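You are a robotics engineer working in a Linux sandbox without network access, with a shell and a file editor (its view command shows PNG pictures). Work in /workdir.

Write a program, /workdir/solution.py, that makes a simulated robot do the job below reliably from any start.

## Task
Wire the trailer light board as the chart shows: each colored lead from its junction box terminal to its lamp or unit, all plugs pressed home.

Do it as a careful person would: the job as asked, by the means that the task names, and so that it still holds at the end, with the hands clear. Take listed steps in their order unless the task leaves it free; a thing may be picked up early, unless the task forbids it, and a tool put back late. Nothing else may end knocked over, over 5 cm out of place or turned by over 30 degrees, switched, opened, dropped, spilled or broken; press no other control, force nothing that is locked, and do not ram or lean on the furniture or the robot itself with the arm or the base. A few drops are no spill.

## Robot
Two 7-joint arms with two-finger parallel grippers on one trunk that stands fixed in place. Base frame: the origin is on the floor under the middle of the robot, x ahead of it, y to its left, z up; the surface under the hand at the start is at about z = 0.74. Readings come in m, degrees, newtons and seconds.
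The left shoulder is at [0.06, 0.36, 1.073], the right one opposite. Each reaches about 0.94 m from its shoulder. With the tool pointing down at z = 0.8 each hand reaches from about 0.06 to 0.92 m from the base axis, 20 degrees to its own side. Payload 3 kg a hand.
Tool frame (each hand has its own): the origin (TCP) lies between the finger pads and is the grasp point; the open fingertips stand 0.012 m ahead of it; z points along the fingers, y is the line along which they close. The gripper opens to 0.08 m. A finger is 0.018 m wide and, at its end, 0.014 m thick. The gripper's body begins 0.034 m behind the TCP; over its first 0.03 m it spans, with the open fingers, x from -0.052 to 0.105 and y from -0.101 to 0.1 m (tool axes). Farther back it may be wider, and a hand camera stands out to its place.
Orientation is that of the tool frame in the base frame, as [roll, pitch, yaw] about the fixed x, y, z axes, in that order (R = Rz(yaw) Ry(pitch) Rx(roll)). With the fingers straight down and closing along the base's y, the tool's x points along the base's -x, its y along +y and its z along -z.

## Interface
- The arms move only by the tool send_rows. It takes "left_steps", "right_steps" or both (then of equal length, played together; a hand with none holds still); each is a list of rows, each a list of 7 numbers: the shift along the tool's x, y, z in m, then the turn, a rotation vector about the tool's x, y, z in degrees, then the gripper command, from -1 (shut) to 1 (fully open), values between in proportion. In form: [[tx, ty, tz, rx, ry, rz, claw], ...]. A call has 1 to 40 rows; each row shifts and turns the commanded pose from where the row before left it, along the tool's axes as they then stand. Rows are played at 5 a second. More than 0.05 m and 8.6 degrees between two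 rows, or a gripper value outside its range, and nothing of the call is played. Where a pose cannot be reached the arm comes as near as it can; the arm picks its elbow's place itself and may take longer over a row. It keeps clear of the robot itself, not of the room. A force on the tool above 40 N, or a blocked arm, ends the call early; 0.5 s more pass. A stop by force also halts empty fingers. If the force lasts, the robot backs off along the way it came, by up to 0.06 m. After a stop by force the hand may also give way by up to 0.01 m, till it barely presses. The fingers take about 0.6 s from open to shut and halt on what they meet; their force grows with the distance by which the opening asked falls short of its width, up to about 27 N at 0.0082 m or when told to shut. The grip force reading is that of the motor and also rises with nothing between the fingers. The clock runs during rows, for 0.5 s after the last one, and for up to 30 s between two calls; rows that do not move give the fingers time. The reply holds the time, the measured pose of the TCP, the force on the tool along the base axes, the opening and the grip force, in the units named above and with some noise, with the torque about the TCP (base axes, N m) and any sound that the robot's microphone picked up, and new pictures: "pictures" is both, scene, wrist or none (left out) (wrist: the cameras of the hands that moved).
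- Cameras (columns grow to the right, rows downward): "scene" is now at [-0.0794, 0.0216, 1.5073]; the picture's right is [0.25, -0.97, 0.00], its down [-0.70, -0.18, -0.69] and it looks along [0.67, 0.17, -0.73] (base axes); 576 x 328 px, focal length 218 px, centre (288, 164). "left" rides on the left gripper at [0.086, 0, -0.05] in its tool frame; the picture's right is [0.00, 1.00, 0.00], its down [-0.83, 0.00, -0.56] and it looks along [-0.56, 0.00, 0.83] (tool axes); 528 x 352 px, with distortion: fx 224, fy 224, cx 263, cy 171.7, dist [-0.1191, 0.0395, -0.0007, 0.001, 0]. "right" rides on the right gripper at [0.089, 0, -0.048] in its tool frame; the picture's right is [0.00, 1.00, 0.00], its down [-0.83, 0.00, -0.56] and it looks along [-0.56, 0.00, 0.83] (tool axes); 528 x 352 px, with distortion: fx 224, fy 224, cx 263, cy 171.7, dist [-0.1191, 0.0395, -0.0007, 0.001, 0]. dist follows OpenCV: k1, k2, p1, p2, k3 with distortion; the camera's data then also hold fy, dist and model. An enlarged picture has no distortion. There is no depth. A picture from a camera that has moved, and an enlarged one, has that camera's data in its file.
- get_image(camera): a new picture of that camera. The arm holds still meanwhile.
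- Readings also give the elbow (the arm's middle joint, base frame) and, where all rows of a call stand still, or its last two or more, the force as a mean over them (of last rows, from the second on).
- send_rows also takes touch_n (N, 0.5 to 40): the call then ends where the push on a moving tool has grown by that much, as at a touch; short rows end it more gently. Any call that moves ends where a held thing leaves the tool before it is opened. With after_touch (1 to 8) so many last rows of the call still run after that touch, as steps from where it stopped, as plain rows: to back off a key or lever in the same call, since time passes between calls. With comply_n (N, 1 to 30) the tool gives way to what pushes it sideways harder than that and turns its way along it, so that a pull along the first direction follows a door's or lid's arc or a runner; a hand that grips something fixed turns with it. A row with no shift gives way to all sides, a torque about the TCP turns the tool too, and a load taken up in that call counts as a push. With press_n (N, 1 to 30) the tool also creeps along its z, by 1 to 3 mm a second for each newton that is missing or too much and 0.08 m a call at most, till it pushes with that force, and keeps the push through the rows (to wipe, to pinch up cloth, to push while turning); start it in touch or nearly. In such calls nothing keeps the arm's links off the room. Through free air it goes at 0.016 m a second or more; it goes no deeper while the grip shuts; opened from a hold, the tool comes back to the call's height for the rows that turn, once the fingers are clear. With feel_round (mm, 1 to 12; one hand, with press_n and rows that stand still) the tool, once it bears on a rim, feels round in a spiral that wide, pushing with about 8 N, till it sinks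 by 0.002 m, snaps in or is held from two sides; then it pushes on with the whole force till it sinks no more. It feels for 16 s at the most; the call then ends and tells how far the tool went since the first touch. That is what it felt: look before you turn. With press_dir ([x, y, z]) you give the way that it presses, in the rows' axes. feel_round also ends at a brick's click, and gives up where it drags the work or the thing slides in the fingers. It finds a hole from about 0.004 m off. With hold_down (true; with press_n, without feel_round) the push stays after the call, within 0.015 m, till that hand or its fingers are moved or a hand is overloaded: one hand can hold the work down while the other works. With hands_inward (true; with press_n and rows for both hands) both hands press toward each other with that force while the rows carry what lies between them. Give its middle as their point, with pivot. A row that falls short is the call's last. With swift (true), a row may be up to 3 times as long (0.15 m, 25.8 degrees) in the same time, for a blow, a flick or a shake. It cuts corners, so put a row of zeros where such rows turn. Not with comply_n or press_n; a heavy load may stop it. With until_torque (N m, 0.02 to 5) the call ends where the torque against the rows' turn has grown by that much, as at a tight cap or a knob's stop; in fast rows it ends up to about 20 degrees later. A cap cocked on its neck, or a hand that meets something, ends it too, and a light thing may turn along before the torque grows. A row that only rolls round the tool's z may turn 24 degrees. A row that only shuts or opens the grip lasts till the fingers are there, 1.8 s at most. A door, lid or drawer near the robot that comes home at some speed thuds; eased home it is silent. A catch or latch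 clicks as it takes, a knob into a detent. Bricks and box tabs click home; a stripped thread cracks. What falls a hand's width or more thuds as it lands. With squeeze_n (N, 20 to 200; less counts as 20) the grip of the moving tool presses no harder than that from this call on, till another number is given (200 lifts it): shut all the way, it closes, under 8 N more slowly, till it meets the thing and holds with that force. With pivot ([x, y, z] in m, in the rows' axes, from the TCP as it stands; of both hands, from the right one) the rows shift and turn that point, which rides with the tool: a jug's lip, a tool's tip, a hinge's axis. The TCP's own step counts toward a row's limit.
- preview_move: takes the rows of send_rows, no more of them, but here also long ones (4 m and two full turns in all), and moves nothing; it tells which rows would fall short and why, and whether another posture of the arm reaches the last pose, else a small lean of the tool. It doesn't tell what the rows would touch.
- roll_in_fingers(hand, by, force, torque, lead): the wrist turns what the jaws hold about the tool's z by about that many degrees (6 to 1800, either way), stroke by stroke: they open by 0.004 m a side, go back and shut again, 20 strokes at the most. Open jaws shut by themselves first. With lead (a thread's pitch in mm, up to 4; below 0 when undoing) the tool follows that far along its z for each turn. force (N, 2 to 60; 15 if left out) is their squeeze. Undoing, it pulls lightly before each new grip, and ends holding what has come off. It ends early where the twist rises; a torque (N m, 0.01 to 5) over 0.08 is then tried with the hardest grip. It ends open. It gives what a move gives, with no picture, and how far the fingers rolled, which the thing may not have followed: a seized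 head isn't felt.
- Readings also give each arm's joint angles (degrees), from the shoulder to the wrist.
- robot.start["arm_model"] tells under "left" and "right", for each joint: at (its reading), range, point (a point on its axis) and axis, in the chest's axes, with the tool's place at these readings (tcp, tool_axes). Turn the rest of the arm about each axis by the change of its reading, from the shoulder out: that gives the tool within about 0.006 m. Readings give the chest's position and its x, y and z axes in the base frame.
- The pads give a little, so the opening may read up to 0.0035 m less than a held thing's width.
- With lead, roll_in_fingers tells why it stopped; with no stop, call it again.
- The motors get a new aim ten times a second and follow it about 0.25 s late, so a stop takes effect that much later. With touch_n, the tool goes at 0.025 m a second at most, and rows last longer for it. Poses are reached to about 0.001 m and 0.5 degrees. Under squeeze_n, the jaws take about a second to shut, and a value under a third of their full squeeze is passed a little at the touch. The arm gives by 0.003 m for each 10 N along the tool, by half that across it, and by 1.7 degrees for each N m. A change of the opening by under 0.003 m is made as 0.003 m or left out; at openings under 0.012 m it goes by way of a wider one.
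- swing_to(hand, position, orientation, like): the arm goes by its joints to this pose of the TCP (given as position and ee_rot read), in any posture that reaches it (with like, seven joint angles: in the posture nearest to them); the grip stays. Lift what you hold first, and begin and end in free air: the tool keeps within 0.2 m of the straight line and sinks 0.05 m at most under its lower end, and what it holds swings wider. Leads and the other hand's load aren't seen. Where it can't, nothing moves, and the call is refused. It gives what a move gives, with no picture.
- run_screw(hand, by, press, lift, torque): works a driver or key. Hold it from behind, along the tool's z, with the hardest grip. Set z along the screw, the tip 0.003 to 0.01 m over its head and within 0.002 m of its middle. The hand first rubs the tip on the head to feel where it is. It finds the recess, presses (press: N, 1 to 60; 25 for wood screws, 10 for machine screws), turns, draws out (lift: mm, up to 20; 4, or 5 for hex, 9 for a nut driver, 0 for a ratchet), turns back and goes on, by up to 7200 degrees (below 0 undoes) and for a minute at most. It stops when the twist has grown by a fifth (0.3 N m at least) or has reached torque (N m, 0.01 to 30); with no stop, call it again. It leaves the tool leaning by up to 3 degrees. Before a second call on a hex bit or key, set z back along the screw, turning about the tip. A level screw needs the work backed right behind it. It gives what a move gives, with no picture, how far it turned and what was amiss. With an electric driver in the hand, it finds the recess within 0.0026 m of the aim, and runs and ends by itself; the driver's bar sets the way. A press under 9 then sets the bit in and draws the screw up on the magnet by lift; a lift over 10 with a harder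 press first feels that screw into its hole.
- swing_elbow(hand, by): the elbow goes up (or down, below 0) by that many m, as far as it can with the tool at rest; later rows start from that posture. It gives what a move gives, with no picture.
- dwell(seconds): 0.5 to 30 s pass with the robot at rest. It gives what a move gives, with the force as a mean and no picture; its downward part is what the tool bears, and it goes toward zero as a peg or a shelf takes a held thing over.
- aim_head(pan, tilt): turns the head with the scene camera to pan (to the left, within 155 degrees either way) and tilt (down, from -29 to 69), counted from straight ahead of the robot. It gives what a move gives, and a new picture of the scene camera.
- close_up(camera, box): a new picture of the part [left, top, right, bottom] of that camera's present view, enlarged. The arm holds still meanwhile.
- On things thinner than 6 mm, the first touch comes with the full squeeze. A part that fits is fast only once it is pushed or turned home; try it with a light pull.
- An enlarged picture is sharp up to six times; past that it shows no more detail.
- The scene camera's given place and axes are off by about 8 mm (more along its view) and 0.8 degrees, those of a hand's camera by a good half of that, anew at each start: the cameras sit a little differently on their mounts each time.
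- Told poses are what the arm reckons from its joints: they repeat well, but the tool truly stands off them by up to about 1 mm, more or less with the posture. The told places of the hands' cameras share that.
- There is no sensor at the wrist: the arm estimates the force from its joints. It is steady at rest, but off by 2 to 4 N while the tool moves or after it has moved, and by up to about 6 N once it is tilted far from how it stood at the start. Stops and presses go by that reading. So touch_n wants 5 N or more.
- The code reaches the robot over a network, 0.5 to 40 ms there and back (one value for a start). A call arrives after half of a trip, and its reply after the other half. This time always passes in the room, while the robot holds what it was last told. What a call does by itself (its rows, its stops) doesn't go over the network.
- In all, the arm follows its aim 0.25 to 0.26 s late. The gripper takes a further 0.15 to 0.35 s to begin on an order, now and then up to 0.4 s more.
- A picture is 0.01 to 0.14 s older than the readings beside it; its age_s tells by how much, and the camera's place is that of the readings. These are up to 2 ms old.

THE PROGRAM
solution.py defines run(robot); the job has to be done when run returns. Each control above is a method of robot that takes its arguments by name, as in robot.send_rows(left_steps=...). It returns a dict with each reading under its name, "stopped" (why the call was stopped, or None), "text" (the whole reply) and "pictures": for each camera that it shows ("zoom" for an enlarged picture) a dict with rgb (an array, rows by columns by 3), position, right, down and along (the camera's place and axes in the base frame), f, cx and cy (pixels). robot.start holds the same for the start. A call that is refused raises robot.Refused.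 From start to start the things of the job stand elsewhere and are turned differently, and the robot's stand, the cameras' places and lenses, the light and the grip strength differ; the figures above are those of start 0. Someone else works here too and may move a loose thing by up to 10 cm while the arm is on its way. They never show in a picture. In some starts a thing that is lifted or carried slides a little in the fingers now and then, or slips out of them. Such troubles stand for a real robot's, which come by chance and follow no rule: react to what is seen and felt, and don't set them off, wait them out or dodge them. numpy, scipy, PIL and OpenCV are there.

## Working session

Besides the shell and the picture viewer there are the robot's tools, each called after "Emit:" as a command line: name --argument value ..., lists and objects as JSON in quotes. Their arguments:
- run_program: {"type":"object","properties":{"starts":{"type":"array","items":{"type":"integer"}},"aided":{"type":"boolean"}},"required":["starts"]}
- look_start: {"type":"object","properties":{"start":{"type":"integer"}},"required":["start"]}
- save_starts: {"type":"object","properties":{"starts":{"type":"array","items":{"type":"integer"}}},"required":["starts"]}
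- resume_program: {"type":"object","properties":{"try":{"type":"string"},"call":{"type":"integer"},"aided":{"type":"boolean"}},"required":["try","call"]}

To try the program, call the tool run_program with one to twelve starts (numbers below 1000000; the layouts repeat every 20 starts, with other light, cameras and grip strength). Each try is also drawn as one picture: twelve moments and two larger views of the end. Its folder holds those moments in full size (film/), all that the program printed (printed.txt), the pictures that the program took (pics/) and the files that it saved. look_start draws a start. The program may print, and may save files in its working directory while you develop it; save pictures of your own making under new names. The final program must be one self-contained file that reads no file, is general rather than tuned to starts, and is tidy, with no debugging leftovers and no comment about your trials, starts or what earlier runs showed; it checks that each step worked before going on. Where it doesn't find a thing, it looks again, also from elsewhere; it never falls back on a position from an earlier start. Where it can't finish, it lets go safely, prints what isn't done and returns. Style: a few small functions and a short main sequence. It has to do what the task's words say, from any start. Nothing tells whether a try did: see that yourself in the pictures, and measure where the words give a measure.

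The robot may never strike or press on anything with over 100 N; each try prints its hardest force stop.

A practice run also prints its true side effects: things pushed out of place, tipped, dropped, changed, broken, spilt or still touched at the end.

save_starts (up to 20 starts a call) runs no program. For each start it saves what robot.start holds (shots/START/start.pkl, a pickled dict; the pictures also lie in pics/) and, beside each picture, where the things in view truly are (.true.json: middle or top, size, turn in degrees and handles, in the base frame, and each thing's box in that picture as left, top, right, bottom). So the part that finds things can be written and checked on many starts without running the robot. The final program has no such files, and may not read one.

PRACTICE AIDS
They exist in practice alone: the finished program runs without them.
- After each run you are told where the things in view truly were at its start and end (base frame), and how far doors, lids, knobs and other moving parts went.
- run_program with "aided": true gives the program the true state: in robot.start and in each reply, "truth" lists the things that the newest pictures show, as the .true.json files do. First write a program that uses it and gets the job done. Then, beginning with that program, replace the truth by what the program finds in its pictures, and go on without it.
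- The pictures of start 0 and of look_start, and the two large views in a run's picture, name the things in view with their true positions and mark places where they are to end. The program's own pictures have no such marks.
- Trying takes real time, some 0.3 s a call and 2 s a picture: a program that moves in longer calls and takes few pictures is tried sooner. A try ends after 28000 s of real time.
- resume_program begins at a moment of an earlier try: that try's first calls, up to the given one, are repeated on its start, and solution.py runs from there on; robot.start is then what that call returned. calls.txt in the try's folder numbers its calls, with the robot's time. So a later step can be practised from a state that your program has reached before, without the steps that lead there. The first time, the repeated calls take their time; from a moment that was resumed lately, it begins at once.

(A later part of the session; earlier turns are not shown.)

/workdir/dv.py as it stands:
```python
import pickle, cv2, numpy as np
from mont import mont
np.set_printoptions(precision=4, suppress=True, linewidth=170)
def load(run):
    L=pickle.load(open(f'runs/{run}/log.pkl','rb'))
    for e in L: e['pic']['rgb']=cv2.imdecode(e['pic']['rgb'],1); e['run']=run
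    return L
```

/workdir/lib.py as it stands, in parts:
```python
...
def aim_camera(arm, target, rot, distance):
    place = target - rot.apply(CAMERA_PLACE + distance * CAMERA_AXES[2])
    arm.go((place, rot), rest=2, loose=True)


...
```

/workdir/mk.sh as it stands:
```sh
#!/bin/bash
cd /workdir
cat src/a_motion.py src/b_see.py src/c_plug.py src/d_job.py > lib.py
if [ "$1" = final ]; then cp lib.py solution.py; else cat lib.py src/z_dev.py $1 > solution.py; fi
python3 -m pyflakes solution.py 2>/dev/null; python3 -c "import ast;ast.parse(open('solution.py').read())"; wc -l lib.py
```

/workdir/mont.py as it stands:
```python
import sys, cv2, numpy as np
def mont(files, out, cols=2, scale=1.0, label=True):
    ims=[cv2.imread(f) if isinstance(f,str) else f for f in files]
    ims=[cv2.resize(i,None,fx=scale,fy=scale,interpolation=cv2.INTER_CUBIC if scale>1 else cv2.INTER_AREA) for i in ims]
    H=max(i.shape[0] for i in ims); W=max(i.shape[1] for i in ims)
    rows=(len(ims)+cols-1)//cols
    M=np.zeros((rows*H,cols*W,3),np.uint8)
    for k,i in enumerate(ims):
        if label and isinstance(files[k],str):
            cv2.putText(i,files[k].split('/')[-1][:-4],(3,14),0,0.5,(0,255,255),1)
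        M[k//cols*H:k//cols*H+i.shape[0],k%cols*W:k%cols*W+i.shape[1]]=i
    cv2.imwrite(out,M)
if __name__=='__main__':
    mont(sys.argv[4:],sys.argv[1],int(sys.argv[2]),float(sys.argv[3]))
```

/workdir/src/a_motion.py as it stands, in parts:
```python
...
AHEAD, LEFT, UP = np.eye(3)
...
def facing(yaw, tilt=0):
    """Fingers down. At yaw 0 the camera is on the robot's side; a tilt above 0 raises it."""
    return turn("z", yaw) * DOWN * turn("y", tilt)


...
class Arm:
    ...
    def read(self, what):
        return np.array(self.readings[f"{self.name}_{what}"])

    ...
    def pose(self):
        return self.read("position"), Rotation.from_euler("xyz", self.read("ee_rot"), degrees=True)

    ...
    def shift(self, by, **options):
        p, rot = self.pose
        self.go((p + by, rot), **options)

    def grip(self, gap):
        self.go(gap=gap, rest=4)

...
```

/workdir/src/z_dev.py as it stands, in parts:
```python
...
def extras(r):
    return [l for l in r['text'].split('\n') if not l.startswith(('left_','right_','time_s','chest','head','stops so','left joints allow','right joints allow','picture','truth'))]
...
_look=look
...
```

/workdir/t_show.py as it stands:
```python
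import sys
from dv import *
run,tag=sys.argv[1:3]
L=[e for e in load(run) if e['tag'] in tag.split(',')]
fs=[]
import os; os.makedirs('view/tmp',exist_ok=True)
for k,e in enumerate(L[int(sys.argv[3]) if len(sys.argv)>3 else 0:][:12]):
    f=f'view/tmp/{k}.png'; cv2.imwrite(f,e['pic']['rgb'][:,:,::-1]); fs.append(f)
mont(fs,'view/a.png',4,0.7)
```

Emit:
run_program --starts '[40,41,51]' --aided true

```text
start 40: the program ran to its end; ended at 1073 s after 674 calls; force stops 0; side effects: none; picture: runs/016_start40/film.png
truly, at the start (base frame, m): yellow lead middle [0.65, -0.148, 0.743]; yellow plug middle [0.653, -0.017, 0.747], turned 2.0 degrees; yellow plug middle [0.647, -0.278, 0.747], turned 175.0 degrees; white lead middle [0.493, 0.504, 0.743]; white plug middle [0.486, 0.635, 0.747], turned 4.0 degrees; white plug middle [0.499, 0.373, 0.747], turned -178.0 degrees; blue lead middle [0.525, -0.095, 0.743]; blue plug middle [0.496, 0.032, 0.747], turned 16.0 degrees; blue plug middle [0.555, -0.222, 0.747], turned -170.0 degrees; brown lead middle [0.734, 0.503, 0.743]; brown plug middle [0.732, 0.633, 0.747], turned 1.0 degrees; brown plug middle [0.734, 0.372, 0.747], turned 180.0 degrees; purple lead middle [0.739, -0.164, 0.743]; purple plug middle [0.762, -0.035, 0.747], turned -7.0 degrees; purple plug middle [0.717, -0.293, 0.747], turned 167.0 degrees; green lead middle [0.633, 0.559, 0.743]
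truly, at the end (base frame, m): yellow lead middle [0.703, 0.324, 0.828]; yellow plug middle [0.729, 0.304, 0.798], turned 122.0 degrees; yellow plug middle [0.655, 0.285, 0.797], turned 178.0 degrees; white lead middle [0.643, 0.211, 0.824]; white plug middle [0.577, 0.204, 0.797], turned 58.0 degrees; white plug middle [0.656, 0.243, 0.797], turned -103.0 degrees; blue lead middle [0.613, 0.256, 0.848]; blue plug middle [0.575, 0.304, 0.797], turned 127.0 degrees; blue plug middle [0.655, 0.201, 0.796], turned 172.0 degrees; brown lead middle [0.701, 0.213, 0.835]; brown plug middle [0.73, 0.204, 0.797], turned 32.0 degrees; brown plug middle [0.655, 0.159, 0.796], turned -98.0 degrees; purple lead middle [0.632, 0.094, 0.847]; purple plug middle [0.575, 0.104, 0.797], turned 123.0 degrees; purple plug middle [0.655, 0.117, 0.797], turned 178.0 degrees; green lead middle [0.702, 0.123, 0.837]
1073 #673 brown:l green:l yellow:l purple:l white:l blue:l ++++++++++++ cpu 94

start 41: the program ran to its end; ended at 1004 s after 629 calls; force stops 0; side effects: none; picture: runs/016_start41/film.png
truly, at the start (base frame, m): yellow lead middle [0.515, -0.341, 0.743]; yellow plug middle [0.526, -0.211, 0.747], turned -2.0 degrees; yellow plug middle [0.504, -0.472, 0.747], turned 172.0 degrees; white lead middle [0.562, 0.306, 0.743]; white plug middle [0.547, 0.436, 0.747], turned 7.0 degrees; white plug middle [0.576, 0.176, 0.747], turned -174.0 degrees; blue lead middle [0.56, -0.357, 0.743]; blue plug middle [0.568, -0.227, 0.747], turned 0.0 degrees; blue plug middle [0.552, -0.488, 0.747], turned 174.0 degrees; brown lead middle [0.765, 0.251, 0.743]; brown plug middle [0.72, 0.373, 0.747], turned 21.0 degrees; brown plug middle [0.81, 0.128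, 0.747], turned -160.0 degrees; purple lead middle [0.78, -0.378, 0.743]; purple plug middle [0.752, -0.251, 0.747], turned 15.0 degrees; green lead middle [0.637, 0.354, 0.743]; green plug middle [0.635, 0.485, 0.747], turned 1.0 degrees
truly, at the end (base frame, m): yellow lead middle [0.703, 0.125, 0.827]; yellow plug middle [0.73, 0.104, 0.797], turned 126.0 degrees; yellow plug middle [0.655, 0.086, 0.796], turned 179.0 degrees; white lead middle [0.62, 0.04, 0.843]; white plug middle [0.655, 0.043, 0.797], turned 10.0 degrees; white plug middle [0.575, 0.004, 0.797], turned 53.0 degrees; blue lead middle [0.614, 0.055, 0.847]; blue plug middle [0.576, 0.104, 0.797], turned 127.0 degrees; blue plug middle [0.655, 0.002, 0.796], turned 177.0 degrees; brown lead middle [0.721, 0.002, 0.826]; brown plug middle [0.656, -0.041, 0.797], turned 5.0 degrees; brown plug middle [0.772, 0.067, 0.761], turned 30.0 degrees; purple lead middle [0.639, -0.1, 0.84]; purple plug middle [0.655, -0.082, 0.796], turned -10.0 degrees; purple plug middle [0.577, -0.095, 0.798], turned -23.0 degrees; green lead middle [0.723, -0.092, 0.827]
1004 #628 brown:r green:r yellow:l white:r blue:l purple:l ++++++++++++ cpu 65

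start 51: the program ran to its end; ended at 1112 s after 690 calls; force stops 0; side effects: none; picture: runs/016_start51/film.png
truly, at the start (base frame, m): yellow lead middle [0.815, -0.161, 0.743]; yellow plug middle [0.816, -0.031, 0.747], turned 3.0 degrees; yellow plug middle [0.815, -0.292, 0.747], turned 176.0 degrees; white lead middle [0.56, 0.408, 0.743]; white plug middle [0.593, 0.535, 0.747], turned -14.0 degrees; white plug middle [0.526, 0.282, 0.747], turned 164.0 degrees; blue lead middle [0.648, -0.148, 0.743]; blue plug middle [0.687, -0.024, 0.747], turned -14.0 degrees; blue plug middle [0.609, -0.273, 0.747], turned 160.0 degrees; brown lead middle [0.838, 0.537, 0.743]; brown plug middle [0.812, 0.665, 0.747], turned 12.0 degrees; brown plug middle [0.863, 0.409, 0.747], turned -169.0 degrees; purple lead middle [0.757, -0.146, 0.743]; purple plug middle [0.754, -0.015, 0.747], turned 4.0 degrees; purple plug middle [0.76, -0.277, 0.747], turned 178.0 degrees; green lead middle [0.642, 0.511, 0.743]
truly, at the end (base frame, m): yellow lead middle [0.803, 0.324, 0.828]; yellow plug middle [0.83, 0.304, 0.796], turned 128.0 degrees; yellow plug middle [0.755, 0.285, 0.797], turned 173.0 degrees; white lead middle [0.735, 0.212, 0.821]; white plug middle [0.676, 0.204, 0.797], turned 134.0 degrees; white plug middle [0.756, 0.243, 0.797], turned -174.0 degrees; blue lead middle [0.716, 0.258, 0.85]; blue plug middle [0.676, 0.304, 0.798], turned 123.0 degrees; blue plug middle [0.755, 0.202, 0.796], turned 172.0 degrees; brown lead middle [0.8, 0.212, 0.823]; brown plug middle [0.83, 0.205, 0.797], turned 124.0 degrees; brown plug middle [0.755, 0.16, 0.798], turned -170.0 degrees; purple lead middle [0.733, 0.094, 0.843]; purple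 plug middle [0.676, 0.104, 0.796], turned 128.0 degrees; purple plug middle [0.755, 0.117, 0.796], turned 174.0 degrees; green lead middle [0.801, 0.122, 0.835]
1112 #689 white:l brown:l green:l yellow:l purple:l blue:l -++++++++++++ cpu 97
```

```bash
cd /workdir; cat runs/016_start41/log.txt | cut -c1-330 | head -90
```

```text
31 #22 board left [626.   0.] [656.3 -18.9 783.3] [ 0.4  2.  -4.  -1.3 -1.4  1.7]
50 #34 board right [656.3 -18.9] [655.5 -20.  783.5] [ -2.4   4.   -2.8  -0.5  13.1 -12.3]
65 #50 ===== brown left [ 58.2 415.8 -35. ] flip 1 lean 0 direct
80 #51 pick 
82 #53   seen near [722.4 375.7 748.3] dir 113 ('err along/across/z', array([ 1.6, -3.3,  1.3]), 'ang 2 tilt 90')
86 #56 hoist 
90 #57 hand_over 
104 #63 take_free_end 
105 #64 lay 
116 #68   seen laid [451.1 -67.1 748.3] dir 98 ('err along/across/z', array([-0.2, -1.1,  1.3]), 'ang 0 tilt 90')
116 #68 pick 
118 #70   seen near [451.5 -67.3 748.3] dir 97 ('err along/across/z', array([-0.5, -1.5,  1.3]), 'ang -1 tilt 90')
123 #73 carry 
128 #74 insert right [655.4 -41.  783.5]
130 #76   held: tip-nominal [-0.2  0.  -0. ] ('true centre off (tool x,y; up)', array([ 0.5, -0.2,  2.1]), 'tilt', 1) open 13.0 grip 34.6
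147 #91   press [0.1 -0.1 1.1][-1 -1 -1] [-0.1 -0.1 -0.9][0 -3 0] [-0.3 -0. -2.3][0 -1 -1] [-0.4 0.2 -4.2][-1 -1 -2] [-0.5 0.2 -5.7][-4 -2 2] [-0.7 0.1 -6.1][-5 0 5] [-0.6 0.3 -7.2][-6 -1 6] [-0.6 0.5 -7.8][-7 -2 8] [-0.9 0.2 -8.3][-2 0 10] [-0.4 -0.2 -8.5][-3 1 12] [-0.7 -0.1 -9.7][1 2 13] [-0.7 -0.3 -10.5][3 2 13] [-0.8 -0.2 -
150 #93   ! short right [-1.7 -2.1 -5.5] [  1.9  33.8  27.  102.5  -5.1  42.9 -61.9]
150 #94   after [-0.4 -0.  13.5] 2
152 #95 hand_over 
176 #104 insert right [730.6   3.7 783.5]
177 #106   held: tip-nominal [ 0.5  0.  -0.1] ('true centre off (tool x,y; up)', array([ 0.7, -0.2, -0.2]), 'tilt', 0) open 13.0 grip 35.7
192 #119   press [0.1 -0.4 1.6][-1 -1 2] [0.3 -0.2 -1. ][-2 -1 1] [-0.1 0.8 -2. ][-2 0 2] [0.2 0.4 -3.1][-2 1 4] [0.  0.1 -4.3][-1 1 7] [0.  0.4 -4.8][-1 2 8] [-0.3 0.1 -5.4][1 2 8] [-0.6 -0. -5.9][1 4 9] [-0.4 0.1 -6.8][0 4 11] [-0.7 0.2 -8. ][1 3 12] [-0.5 -0. -9.3][2 4 12] [-0.3  0.1 -10.8][2 4 14]SNAP [-0.2  0.2 -10.9][2 4 7
197 #121   ! send_rows None ['heard: pop']
197 #121   ! short right [-0.7 -0.8 -4.6] [34.7 43.9 -6.9 80.9 -1.8 46.  30.9]
197 #122   after [ 41.4  63.3 -22.5] 32
223 #146 ===== green left [-16.  529.4 -35. ] flip 1 lean 0 direct
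238 #147 pick 
239 #149   seen near [636.1 484.9 748.3] dir 90 ('err along/across/z', array([-0.1, -1.1,  1.3]), 'ang -1 tilt 90')
244 #152 hoist 
247 #153 hand_over 
262 #159 take_free_end 
264 #160 lay 
274 #164   seen laid [449.2 -64.7 748.3] dir 98 ('err along/across/z', array([ 143.4, -100. ,  -26.7]), 'ang -1 tilt 0')
274 #164 pick 
276 #166   seen near [448.9 -65.5 748.3] dir 98 ('err along/across/z', array([141.8, -99.2, -26.7]), 'ang -1 tilt 0')
281 #169 carry 
286 #170 insert right [ 655.1 -125.   783.5]
288 #172   held: tip-nominal [ 0.1  0.  -0.3] ('true centre off (tool x,y; up)', array([ 0.5,  0.5, -1.3]), 'tilt', 0) open 13.0 grip 35.2
302 #184   press [-0.2 -0.5 1. ][-2 0 1] [-0. -0.4 -0.5][0 1 1] [-0. -0.2 -2.1][-4 -4 4] [-0.1 -0.4 -2.2][-3 -1 6] [-0.3 -0.1 -2.9][-1 -2 9] [-0.1 -0.3 -3.5][0 -2 9] [-0.3 -0.6 -4. ][1 -2 11] [-0.1 -0. -4.7][-2 -4 13] [-0.2 -0.1 -5.1][0 -2 16] [-0.4 -0.1 -5.7][-2 -2 18] [-0.6 -0. -9.1][2 -1 16]SNAP [-0.4 0.1 -9.1][1 -2 7]
305 #187   after [ 0.9 -0.  13.5] 2
306 #188 hand_over 
331 #197 insert right [730.2 -96.3 783.5]
333 #199   held: tip-nominal [-0.   0.  -0.5] ('true centre off (tool x,y; up)', array([ 72.8, -28.1, -22.1]), 'tilt', 1) open 13.0 grip 35.0
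347 #211   press [0. -0.3 1.6][-1 -1 0] [0.1 0.3 -0.7][-1 -1 -1] [0.1 0.4 -2.1][0 -2 2] [0.  0.4 -2.6][3 -1 2] [0.4 0.3 -3.7][2 0 5] [0.2 0.3 -4. ][3 1 6] [-0.7 0.4 -4.9][4 2 7] [-0.8 -0.1 -5.6][2 3 11] [-0.8 -0.2 -6. ][2 2 12] [-0.5 0.2 -6.4][0 1 14] [-0.5  0.2 -10. ][0 3 10]SNAP [-0.3  0.3 -10. ][0 2 6]
350 #213   ! send_rows None ['heard: pop']
350 #213   ! short right [ 1.  -1.6 -4.4] [23.8 35.7 -2.  95.  -5.6 39.2 26.3]
350 #214   after [-74.2 -28.7  13.5] 3
376 #238 ===== yellow right [-154.5 -476.9  -35. ] flip 1 lean 0 direct
388 #239 pick 
390 #241   seen near [ 504.6 -470.8  748.5] dir -95 ('err along/across/z', array([-1.2,  0.5,  1.5]), 'ang 3 tilt 90')
394 #244 hoist 
396 #245 hand_over 
412 #251 take_free_end 
414 #252 lay 
425 #256   seen laid [450.3  67.6 748.5] dir -98 ('err along/across/z', array([-1.6,  0. ,  1.5]), 'ang -0 tilt 90')
425 #256 pick 
427 #258   seen near [449.6  67.3 748.5] dir -98 ('err along/across/z', array([-1.3, -0.6,  1.5]), 'ang 0 tilt 90')
432 #261 carry 
437 #262 insert left [656.   86.1 783.3]
438 #264   held: tip-nominal [ 0.8 -0.   0.8] ('true centre off (tool x,y; up)', array([-1.6, -0.9,  0. ]), 'tilt', 0) open 12.7 grip 35.2
453 #277   press [-0.4 -0.2 0.9][1 0 1] [0.8 -0.1 -0.6][1 0 0] [-0.3 -0.3 -2. ][1 -1 2] [-0.3 -0.2 -2.7][0 -3 3] [-0.4 -0.2 -3.6][-1 -2 6] [-0.5 -0.4 -4.3][-1 -1 8] [0. -0.2 -5.2][-1 -3 10] [-0.5 0.2 -5.7][1 -4 12] [-0.2 0.3 -5.9][1 -3 14] [-0.4 0.1 -6.5][-2 -2 18] [-0.5 0.7 -7. ][0 -4 19] [-0.3  0.6 -10.9][0 -2 15]SNAP [-0.1  0
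457 #280   after [-1.  -1.1 12.7] 1
458 #281 hand_over 
483 #290 insert left [730.9 105.3 783.3]
485 #292   held: tip-nominal [-0.3 -0.  -0.2] ('true centre off (tool x,y; up)', array([ 0.4, -0.4, -0.7]), 'tilt', 0) open 12.7 grip 35.1
498 #304   press [0.5 -0.2 1.3][0 1 -1] [-0.6 -0.3 -0.5][0 0 0] [-0.6 -0.3 -1.7][-2 -2 2] [-0.1 -0.4 -2.6][-3 -1 3] [-0.3 -0.5 -3.2][-3 -2 4] [-0.1 -0.6 -4.3][-4 -2 6] [-0.5 -0.4 -5. ][-2 -2 7] [-0.1 -0.5 -5.4][0 -4 9] [-0.2 -0.4 -5.3][1 -5 9] [-0.4 -0.1 -7.4][1 -5 11] [-0.4 -0.6 -8.9][4 -6 12]SNAP [-0.5 -0.4 -8.9][4 -7 6]
502 #306   ! short left [-0.7  3.5 -5.1] [24.6 34.9 -3.9 96.5 -3.6 38.5 24.1]
502 #307   after [-0.9 -1.3 13.7] 1
525 #331 ===== white left [-111.   479.9  -35. ] flip 1 lean 0 direct
535 #332 pick 
537 #334   seen near [548.4 436.2 748.3] dir 96 ('err along/across/z', array([ 0.1, -1.4,  1.3]), 'ang -1 tilt 90')
541 #337 hoist 
544 #338 hand_over 
559 #344 take_free_end 
560 #345 lay 
570 #349   seen laid [455.1 -62.5 748.3] dir 96 ('err along/across/z', array([-0.7, -2. ,  1.3]), 'ang -0 tilt 90')
570 #349 pick 
572 #351   seen near [454.9 -62.4 748.3] dir 96 ('err along/across/z', array([-0.5, -1.8,  1.3]), 'ang -0 tilt 90')
577 #354 carry 
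583 #355 insert right [655.7  43.  783.5]
584 #357   held: tip-nominal [-0.1  0.   0.7] ('true centre off (tool x,y; up)', array([ 1.4, -0.5, -1.7]), 'tilt', 1) open 12.7 grip 35.0
596 #367   press [0.8 0.4 1.3][1 1 0] [-0.1 -0.1 -0.4][1 1 0] [-0.6 -0.1 -2. ][0 0 2] [-0.4 -0.2 -3.5][-2 -1 3] [-0.4 -0.3 -4.3][-3 -1 4] [-0.5 -0.2 -5.3][-3 -2 8] [-0.6 -0.1 -6.1][-5 -2 8] [-0.5 -0.1 -6.5][-2 0 10] [-0.2 -0.1 -8.9][-3 1 10]SNAP [-0.1 -0.1 -8.9][-3 1 5]
599 #370   after [-0.7 -0.  13.5] 2
601 #371 hand_over 
625 #380 insert right [576.6   4.3 783.5]
627 #382   held: tip-nominal [0.3 0.  0.2] ('true centre off (tool x,y; up)', array([0.6, 0.3, 0.3]), 'tilt', 0) open 12.7 grip 35.5
640 #393   press [0.2 0.4 0.5][0 1 -1] [-0. -0.4 -1.7][0 1 0] [0.2 0. -3.2][1 1 2] [0.2 0. -4.3][0 -1 2] [0.1 -0.3 -5.3][2 1 3] [-0.  0.2 -6. ][1 -2 5] [-0. -0.1 -6.6][0 0 10] [-0. -0.3 -7.1][2 2 11] [-0.1 0.4 -9.4][3 0 9] [-0.5 -0.2 -10.4][3 1 9]SNAP [-0.6 -0.2 -10.5][2 3 4]
643 #396   after [-1.6 -0.3 13.5] 2
669 #420 ===== blue right [-106.5 -491.9  -35. ] flip 1 lean 0 direct
676 #421 pick 
```

```bash
cd /workdir; python3 t_show.py 016_start41 after
```

```text
(no output)
```

View /workdir/view/a.png

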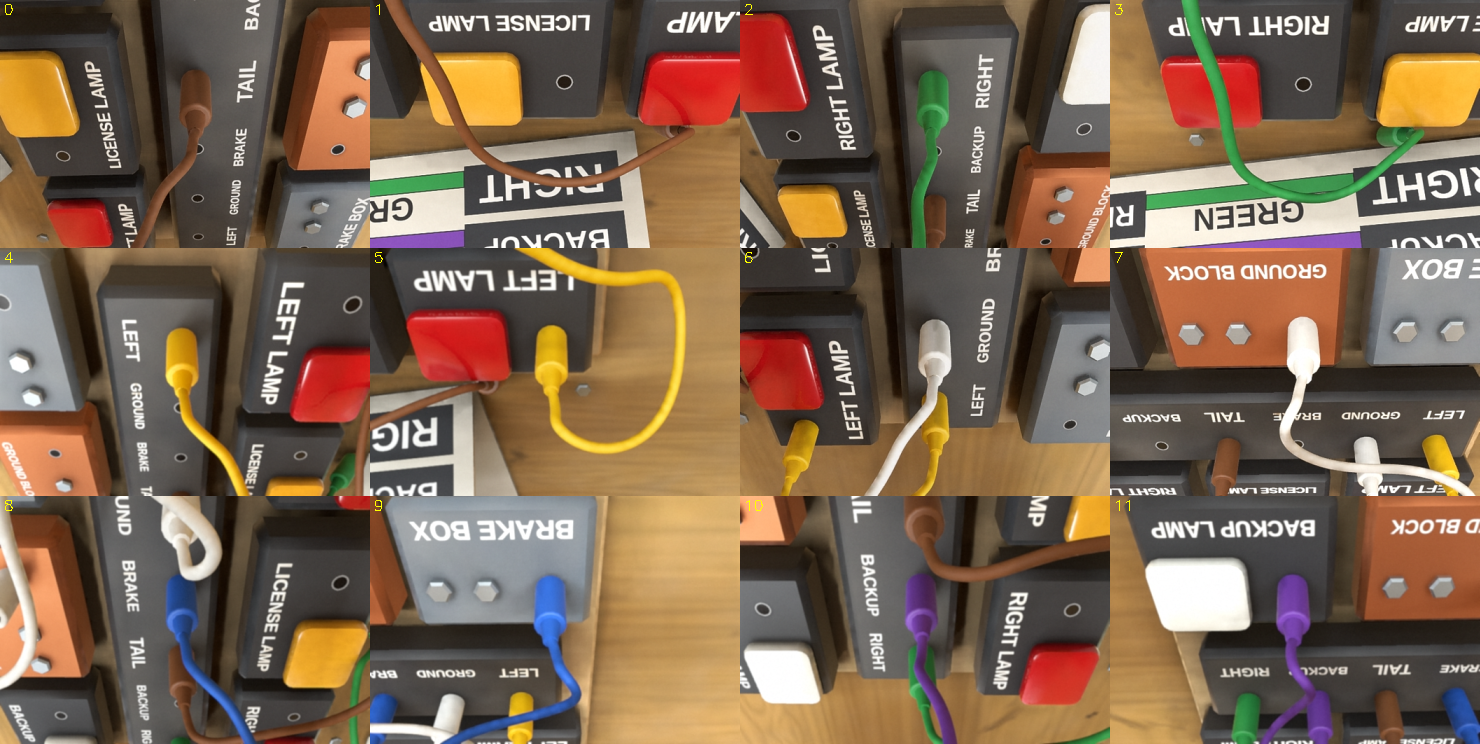

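```bash
cd /workdir; sed -n 115,124p runs/016_start41/calls.txt | cut -c1-200; grep -c pop runs/016_start*/log.txt; cat > src/x_pop.py <<'E'

def run(robot):
    readings=dict(robot.start); L,R=Arm(robot,readings,'left'),Arm(robot,readings,'right'); R.gap=0
    p,rot=R.pose; c=p+[0,0,0.02]
    aim_camera(L,c,facing(-70,-30),0.3)
    def shots():
        _look(L,c,0.09); _look(R,p+[0,0,0.0],0.09); print(R.pose[0]*1000,R.read('ft_force'),R.read('opening'),extras(readings))
    shots(); R.grip(0.026); shots()
    for k in range(5):
        R.shift(0.02*UP,step=0.01,rest=2,loose=True); shots()
E
./mk.sh src/x_pop.py
```

```text
115 187.9 s send_rows
116 189.0 s send_rows
117 190.2 s send_rows
118 191.3 s send_rows
119 192.4 s send_rows
120 194.6 s send_rows
121 196.7 s send_rows
122 196.7 s close_up
123 198.1 s send_rows
124 199.4 s send_rows
runs/016_start40/log.txt:0
runs/016_start41/log.txt:2
runs/016_start51/log.txt:0
664 lib.py
```

Emit:
resume_program --try "016_start41" --call 119

```text
start 41: the program ran to its end; ended at 206 s after 21 calls; force stops 0; side effects: none; picture: runs/017_start41/film.png
truly, at the start (base frame, m): yellow lead middle [0.515, -0.341, 0.743]; yellow plug middle [0.526, -0.211, 0.747], turned -2.0 degrees; yellow plug middle [0.504, -0.472, 0.747], turned 172.0 degrees; white lead middle [0.562, 0.306, 0.743]; white plug middle [0.547, 0.436, 0.747], turned 7.0 degrees; white plug middle [0.576, 0.176, 0.747], turned -174.0 degrees; blue lead middle [0.56, -0.357, 0.743]; blue plug middle [0.568, -0.227, 0.747], turned 0.0 degrees; blue plug middle [0.552, -0.488, 0.747], turned 174.0 degrees; brown lead middle [0.765, 0.251, 0.743]; brown plug middle [0.72, 0.373, 0.747], turned 21.0 degrees; brown plug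 middle [0.81, 0.128, 0.747], turned -160.0 degrees; purple lead middle [0.78, -0.378, 0.743]; purple plug middle [0.752, -0.251, 0.747], turned 15.0 degrees; green lead middle [0.637, 0.354, 0.743]; green plug middle [0.635, 0.485, 0.747], turned 1.0 degrees
truly, at the end (base frame, m): yellow lead middle [0.515, -0.341, 0.743]; yellow plug middle [0.526, -0.211, 0.747], turned -2.0 degrees; yellow plug middle [0.504, -0.472, 0.747], turned 172.0 degrees; white lead middle [0.562, 0.306, 0.743]; white plug middle [0.547, 0.436, 0.747], turned 7.0 degrees; white plug middle [0.576, 0.176, 0.747], turned -174.0 degrees; blue lead middle [0.56, -0.357, 0.743]; blue plug middle [0.568, -0.227, 0.747], turned 0.0 degrees; blue plug middle [0.552, -0.488, 0.747], turned 174.0 degrees; brown lead middle [0.715, -0.005, 0.828]; brown plug middle [0.656, -0.041, 0.797], turned 5.0 degrees; brown plug middle [0.767, 0.031, 0.757], turned 80.0 degrees; purple lead middle [0.78, -0.378, 0.743]; purple plug middle [0.752, -0.251, 0.747], turned 15.0 degrees; green lead middle [0.637, 0.354, 0.743]; green plug middle [0.635, 0.485, 0.747], turned 1.0 degrees
[729.4   3.9 809.5] [2.  4.3 4.6] 0.013 []
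[729.4   4.  809.6] [ 1.1 -0.5 -0.6] 0.0259 []
[728.8   1.6 824.9] [ 0.  -0.3 -0.2] 0.0259 []
[728.5   2.5 845. ] [ 0.2 -0.4 -2.1] 0.0259 []
[728.4   2.4 864.5] [-0.3 -0.7 -1.7] 0.0259 []
[729.    3.  882.4] [ 0.3 -0.1 -7.2] 0.0259 []
[729.4   3.5 905.2] [1. 0. 0.] 0.0259 ['heard: pop']
```

```bash
cd /workdir; ls runs/017_start41/pics | grep png; f=$(ls runs/017_start41/pics/*zoom*.png); python3 mont.py view/a.png 4 0.85 $(echo $f | tr ' ' '\n' | awk 'NR%2==1') $(echo $f | tr ' ' '\n' | awk 'NR%2==0' | tail -n 5)
```

```text
148_zoom.png
149_zoom.png
151_zoom.png
152_zoom.png
154_zoom.png
155_zoom.png
157_zoom.png
158_zoom.png
160_zoom.png
161_zoom.png
163_zoom.png
164_zoom.png
167_zoom.png
168_zoom.png
```

View /workdir/view/a.png

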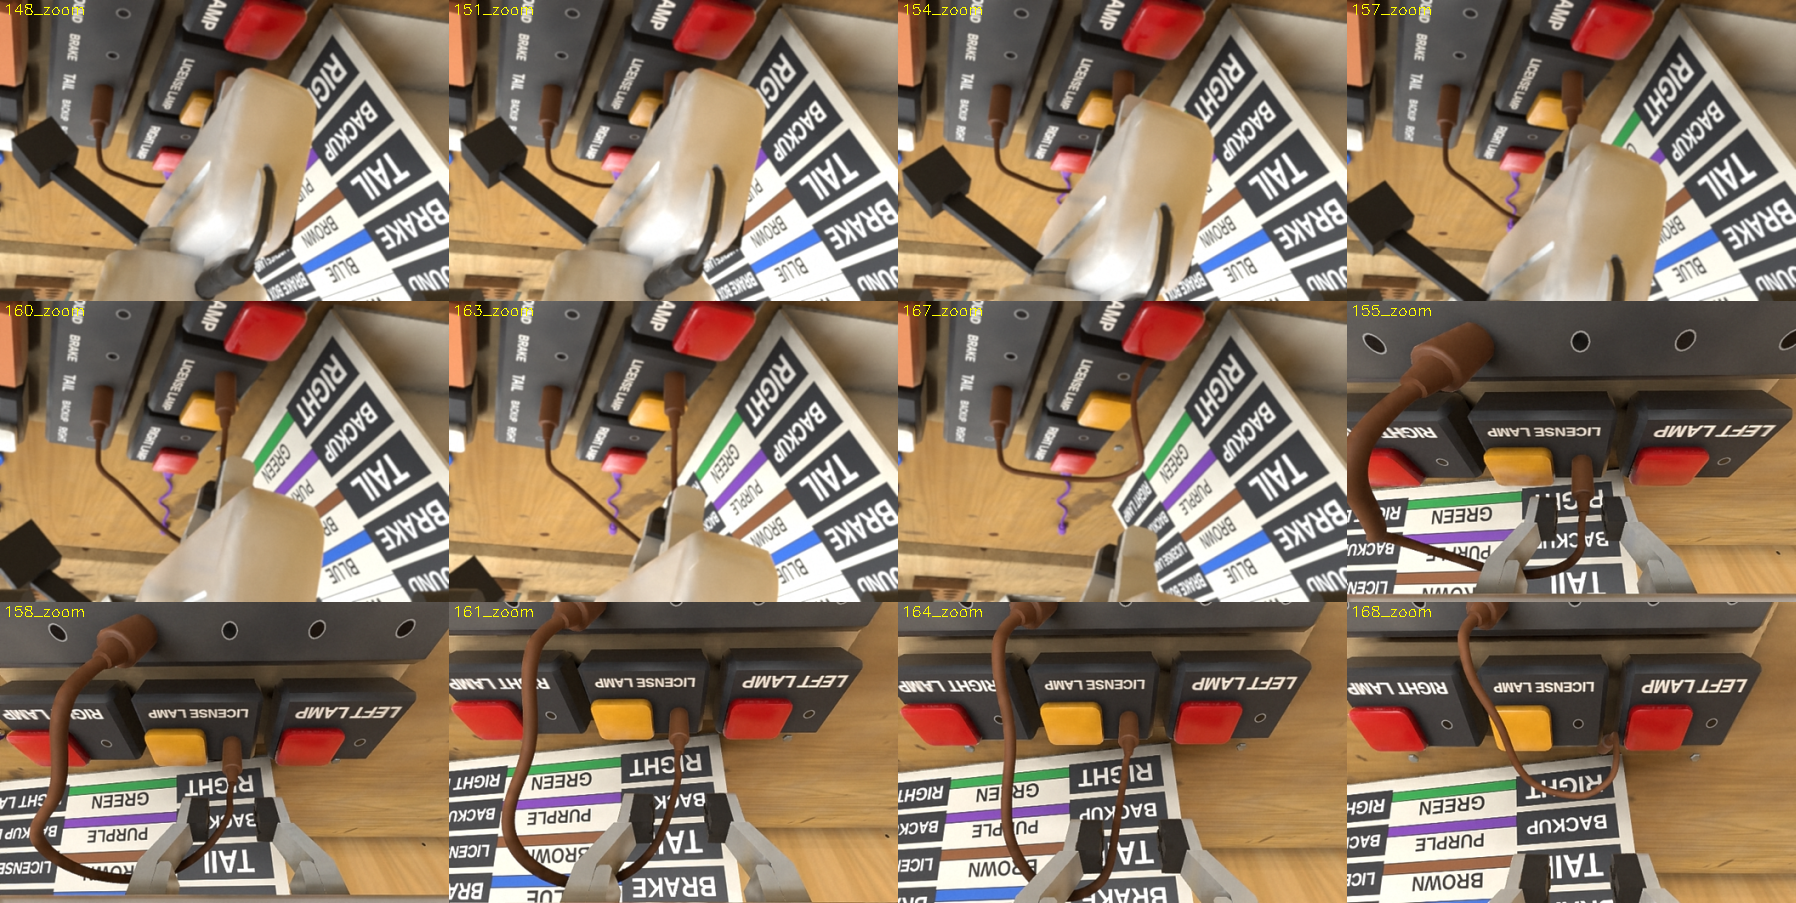

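```bash
cd /workdir; cat > src/x_pop.py <<'E'

def run(robot):
    readings=dict(robot.start); L,R=Arm(robot,readings,'left'),Arm(robot,readings,'right'); R.gap=0
    p,rot=R.pose; c=p+[0,0,0.02]
    def shots():
        _look(R,p+[0,0,0.03],0.09); print(R.pose[0]*1000,R.read('ft_force'),R.read('opening'),extras(readings))
    R.grip(0.026); shots()
    for by in ([-0.015,0,0.012],[-0.015,0,0.015],[-0.01,0,0.015],[-0.005,0,0.015],[-0.005,0,0.02],[-0.005,0,0.02],[0,0,0.02]):
        R.shift(by,step=0.01,rest=2,loose=True); shots()
E
./mk.sh src/x_pop.py
```

```text
664 lib.py
```

Emit:
resume_program --try "016_start41" --call 119

```text
start 41: the program ran to its end; ended at 206 s after 16 calls; force stops 0; side effects: none; picture: runs/018_start41/film.png
truly, at the start (base frame, m): yellow lead middle [0.515, -0.341, 0.743]; yellow plug middle [0.526, -0.211, 0.747], turned -2.0 degrees; yellow plug middle [0.504, -0.472, 0.747], turned 172.0 degrees; white lead middle [0.562, 0.306, 0.743]; white plug middle [0.547, 0.436, 0.747], turned 7.0 degrees; white plug middle [0.576, 0.176, 0.747], turned -174.0 degrees; blue lead middle [0.56, -0.357, 0.743]; blue plug middle [0.568, -0.227, 0.747], turned 0.0 degrees; blue plug middle [0.552, -0.488, 0.747], turned 174.0 degrees; brown lead middle [0.765, 0.251, 0.743]; brown plug middle [0.72, 0.373, 0.747], turned 21.0 degrees; brown plug middle [0.81, 0.128, 0.747], turned -160.0 degrees; purple lead middle [0.78, -0.378, 0.743]; purple plug middle [0.752, -0.251, 0.747], turned 15.0 degrees; green lead middle [0.637, 0.354, 0.743]; green plug middle [0.635, 0.485, 0.747], turned 1.0 degrees
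truly, at the end (base frame, m): yellow lead middle [0.515, -0.341, 0.743]; yellow plug middle [0.504, -0.472, 0.747], turned 172.0 degrees; white lead middle [0.562, 0.306, 0.743]; white plug middle [0.547, 0.436, 0.747], turned 7.0 degrees; white plug middle [0.576, 0.176, 0.747], turned -174.0 degrees; blue lead middle [0.56, -0.357, 0.743]; blue plug middle [0.552, -0.488, 0.747], turned 174.0 degrees; brown lead middle [0.713, -0.046, 0.839]; brown plug middle [0.655, -0.041, 0.797], turned 5.0 degrees; brown plug middle [0.73, 0.004, 0.796], turned 48.0 degrees; purple lead middle [0.78, -0.378, 0.743]; purple plug middle [0.752, -0.251, 0.747], turned 15.0 degrees; green lead middle [0.637, 0.354, 0.743]; green plug middle [0.635, 0.485, 0.747], turned 1.0 degrees; green plug middle [0.637, 0.223, 0.747], turned 180.0 degrees; wiring chart middle [0.912, -0.143, 0.873], turned -82.0 degrees
[729.4   3.9 809.6] [ 1.   0.2 -0.4] 0.0259 []
[713.6   2.1 817.6] [-0.7 -0.3 -0.7] 0.0259 []
[699.2   1.6 832.3] [ 1.5 -0.4 -2.3] 0.0259 []
[689.1   2.5 847.7] [ 0.8 -0.4 -0.3] 0.0259 []
[684.2   2.3 862.3] [ 1.4 -0.4 -0.6] 0.0259 []
[679.    2.2 882.3] [ 1.1 -0.4 -0.9] 0.0259 []
[674.5   2.9 902.5] [ 0.5 -0.4  0. ] 0.0259 []
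[674.3   2.8 922.7] [ 0.2 -0.3 -0.9] 0.0259 []
```

```bash
cd /workdir; python3 mont.py view/a.png 4 0.85 runs/018_start41/pics/*zoom*.png
```

```text
(no output)
```

View /workdir/view/a.png

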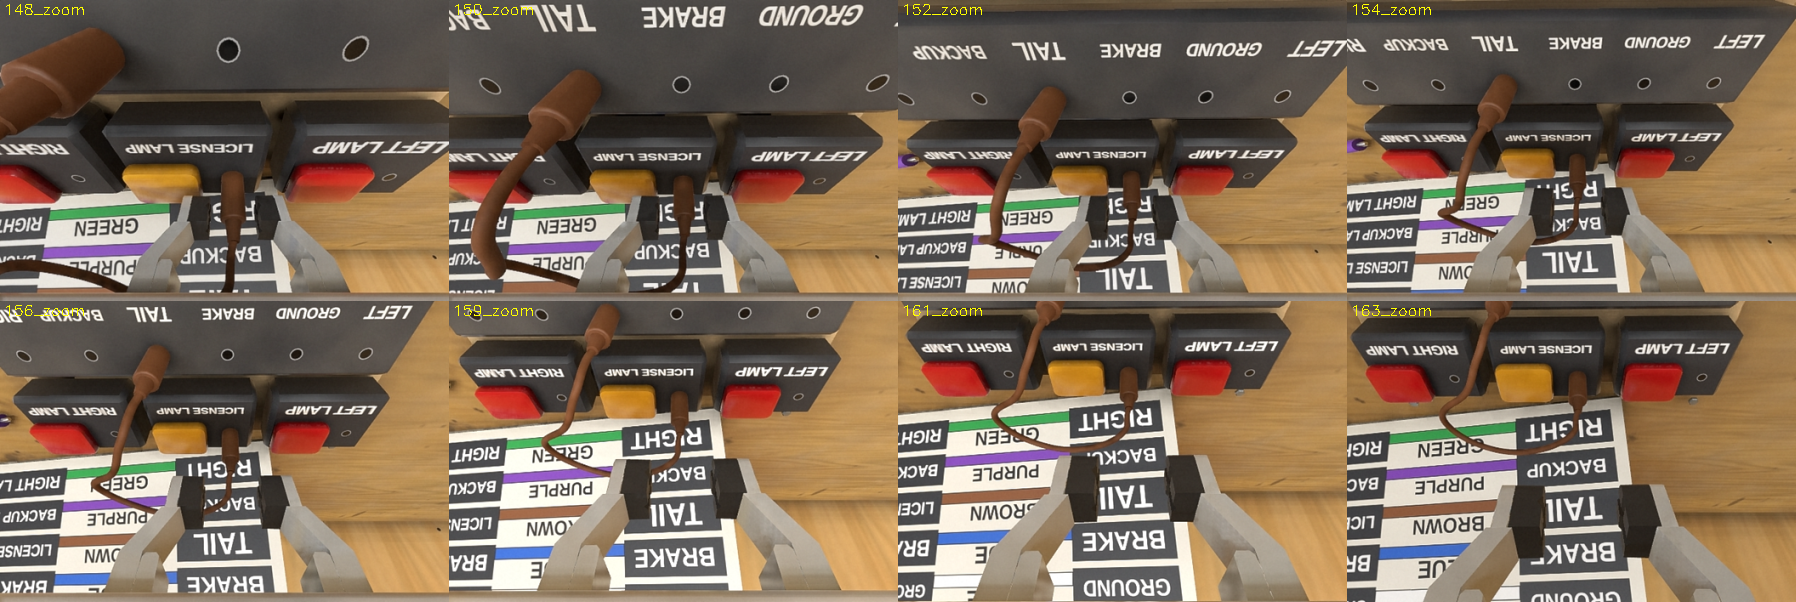

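```bash
cd /workdir
cat > lg.py <<'E'
import sys,re,glob,numpy as np
for d in sorted(glob.glob(f'runs/{sys.argv[1]}_*')):
    L=open(d+'/log.txt').read().split('\n'); F=[]
    print('##',d)
    for l in L:
        if ' press ' in l:
            f=[int(m.split()[-1]) for m in re.findall(r'\]\[([^\]]*)\]',l)]
            F.append(max(f))
            if 'SNAP' not in l: print(re.sub(r' +',' ',l)[:400])
        elif ' held: ' in l:
            m=re.search(r'array\(\[(.*?)\]\), .tilt., (\d+)\) open (\S+) grip (\S+)',l)
            if m:
                v=[float(x) for x in m[1].split(',')]
                if 2<max(map(abs,v))<20 or int(m[2])>3: print(l[:9],'held off',v,'tilt',m[2])
            g=l.split()[-1]
        elif 'seen' in l:
            m=re.search(r'array\(\[(.*?)\]\), .ang (\S+) tilt (\d+)',l)
            if m and 'near' in l:
                v=[float(x) for x in m[1].split(',')]
                if 2.5<max(map(abs,v))<20 or 30<int(m[3])<80: print(l[:9],'seen err',v,m[2],m[3])
        elif '!' in l or 'SAY' in l: print(re.sub(r' +',' ',l)[:230])
    print('forces',F,'grip',g)
E
python3 lg.py 016
```

```text
## runs/016_start40
45 #31 ! send_rows None ['right hand out of reach, approached as far as the arm can: row 7 (row 7: the arm is stretched; short by 0.014 m and 5.0 degrees)']
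45 #31 ! short right [-12.7 -3.7 -4.1] [ 35.5 70.2 29.5 26.6 -28.5 94.8 6.4]
85 #53    seen err [2.7, -2.0, -0.9] -0 90
255 #150 ! short left [ 0.6 2.9 -2.7] [ 13.4 29.8 -0.3 105. -4.2 34. 16.3]
458 #273 ! short left [-1.2 1. -5.3] [25.5 34.7 -4.6 96.9 -3.1 38.1 23.9]
599 #361 ! short left [-1.1 1.5 -3.8] [ 1.2 27.3 3.7 109.5 -5.5 32.1 8.3]
695 #425 ! short left [-2.5 -2.6 -5.1] [ -6.8 29.1 29.1 109.6 -3.4 41.6 -68.8]
1073 #673 SAY brown:l green:l yellow:l purple:l white:l blue:l ++++++++++++ cpu 94
forces [14, 17, 15, 16, 11, 14, 17, 17, 20, 12, 13, 13] grip 30.4
## runs/016_start41
82 #53    seen err [1.6, -3.3, 1.3] 2 90
130 #76   held off [0.5, -0.2, 2.1] tilt 1
150 #93 ! short right [-1.7 -2.1 -5.5] [ 1.9 33.8 27. 102.5 -5.1 42.9 -61.9]
197 #121 ! send_rows None ['heard: pop']
197 #121 ! short right [-0.7 -0.8 -4.6] [34.7 43.9 -6.9 80.9 -1.8 46. 30.9]
350 #213 ! send_rows None ['heard: pop']
350 #213 ! short right [ 1. -1.6 -4.4] [23.8 35.7 -2. 95. -5.6 39.2 26.3]
502 #306 ! short left [-0.7 3.5 -5.1] [24.6 34.9 -3.9 96.5 -3.6 38.5 24.1]
944 #590 ! short left [-1.3 0.5 -6.6] [ 13. 45.2 28.2 84.1 -13. 49.5 -49.4]
972 #603  held off [0.2, -0.3, -2.5] tilt 0
989 #617 ! short left [-0.4 3.4 -5.5] [ 54.7 32. -13.5 101.5 -1.9 40.1 44.8]
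1004 #628 SAY brown:r green:r yellow:l white:r blue:l purple:l ++++++++++++ cpu 65
forces [15, 14, 18, 14, 19, 12, 10, 11, 16, 18, 20, 16] grip 34.9
## runs/016_start51
39 #25 ! send_rows None ['right hand out of reach, approached as far as the arm can: row 19 (row 19: the arm is stretched; short by 0.024 m and 0.0 degrees)']
39 #25 ! short right [ -9. -22.8 1.8] [ 34.8 70. 21.9 25. -20.9 86.6 44. ]
40 #27 ! send_rows None ['right hand out of reach, approached as far as the arm can: row 1 (row 1: the arm is stretched; short by 0.011 m and 5.0 degrees)']
40 #27 ! short right [ 6. -77.9 15.3] [ 34.8 69.4 22. 26.2 -21.1 86. 45.8]
44 #31 ! send_rows None ['right hand out of reach, approached as far as the arm can: row 5 (row 5: the arm is stretched; short by 0.015 m and 6.0 degrees)']
44 #31 ! short right [-44.2 -9.4 -12.1] [ 33. 68.8 24.5 31.9 -27.3 80.7 12.8]
45 #33 ! send_rows None ['right hand out of reach, approached as far as the arm can: row 1 (row 1: the arm is stretched; short by 0.004 m and 3.0 degrees)']
45 #33 ! short right [-56.3 18.6 11.4] [ 34.5 72.3 24.5 25. -27.4 83.5 8.3]
191 #110  held off [-1.5, 0.3, -0.5] tilt 5
201 #118 press [0.6 0.3 1.2][0 1 0] [0.2 0.3 1. ][1 2 2] [0.2 0.6 1. ][-1 4 6] [0.1 0.6 1. ][-1 4 9] [0.1 0.6 1.1][0 5 10] [0. 0.3 1. ][1 6 13] [-0.2 -0.2 1. ][1 5 16] [0. -0.5 1. ][0 6 9]
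202 #119 ! short left [-1.6 -2. -6.4] [ -4.4 45.7 14.3 90.3 3.1 44.1 -86.6]
219 #133 ! short left [-2.3 -0.8 -4.3] [ -5.8 37.9 15.6 90.4 3.5 52.2 -85.4]
425 #257 ! short left [-2.7 -0.7 -7.4] [ 0.5 41.1 16.8 86.1 1.4 52.4 -77.6]
469 #285 ! short left [-0.9 0.3 -5.9] [17.6 47.6 -7.9 75.3 4. 46.3 10.2]
674 #409 ! short left [-0.1 1.6 -6. ] [24.5 54.6 -9. 62.6 4. 52.7 17.8]
817 #501 ! short left [-0.3 3.4 -5.6] [ 8.5 44.5 -5.9 80.5 4.7 43.8 1.5]
920 #566 ! short left [-1.1 -0.5 -4.6] [ 3. 43. 18.1 82.8 -0.9 52.5 -73. ]
1058 #654 ! short left [ 0. -0.6 -4.7] [ -2.1 39.5 15.7 87.8 2.5 52.6 -81.7]
1112 #689 SAY white:l brown:l green:l yellow:l purple:l blue:l -++++++++++++ cpu 97
forces [16, 14, 12, 19, 15, 10, 16, 14, 21, 22, 11, 14, 11] grip 32.3
```

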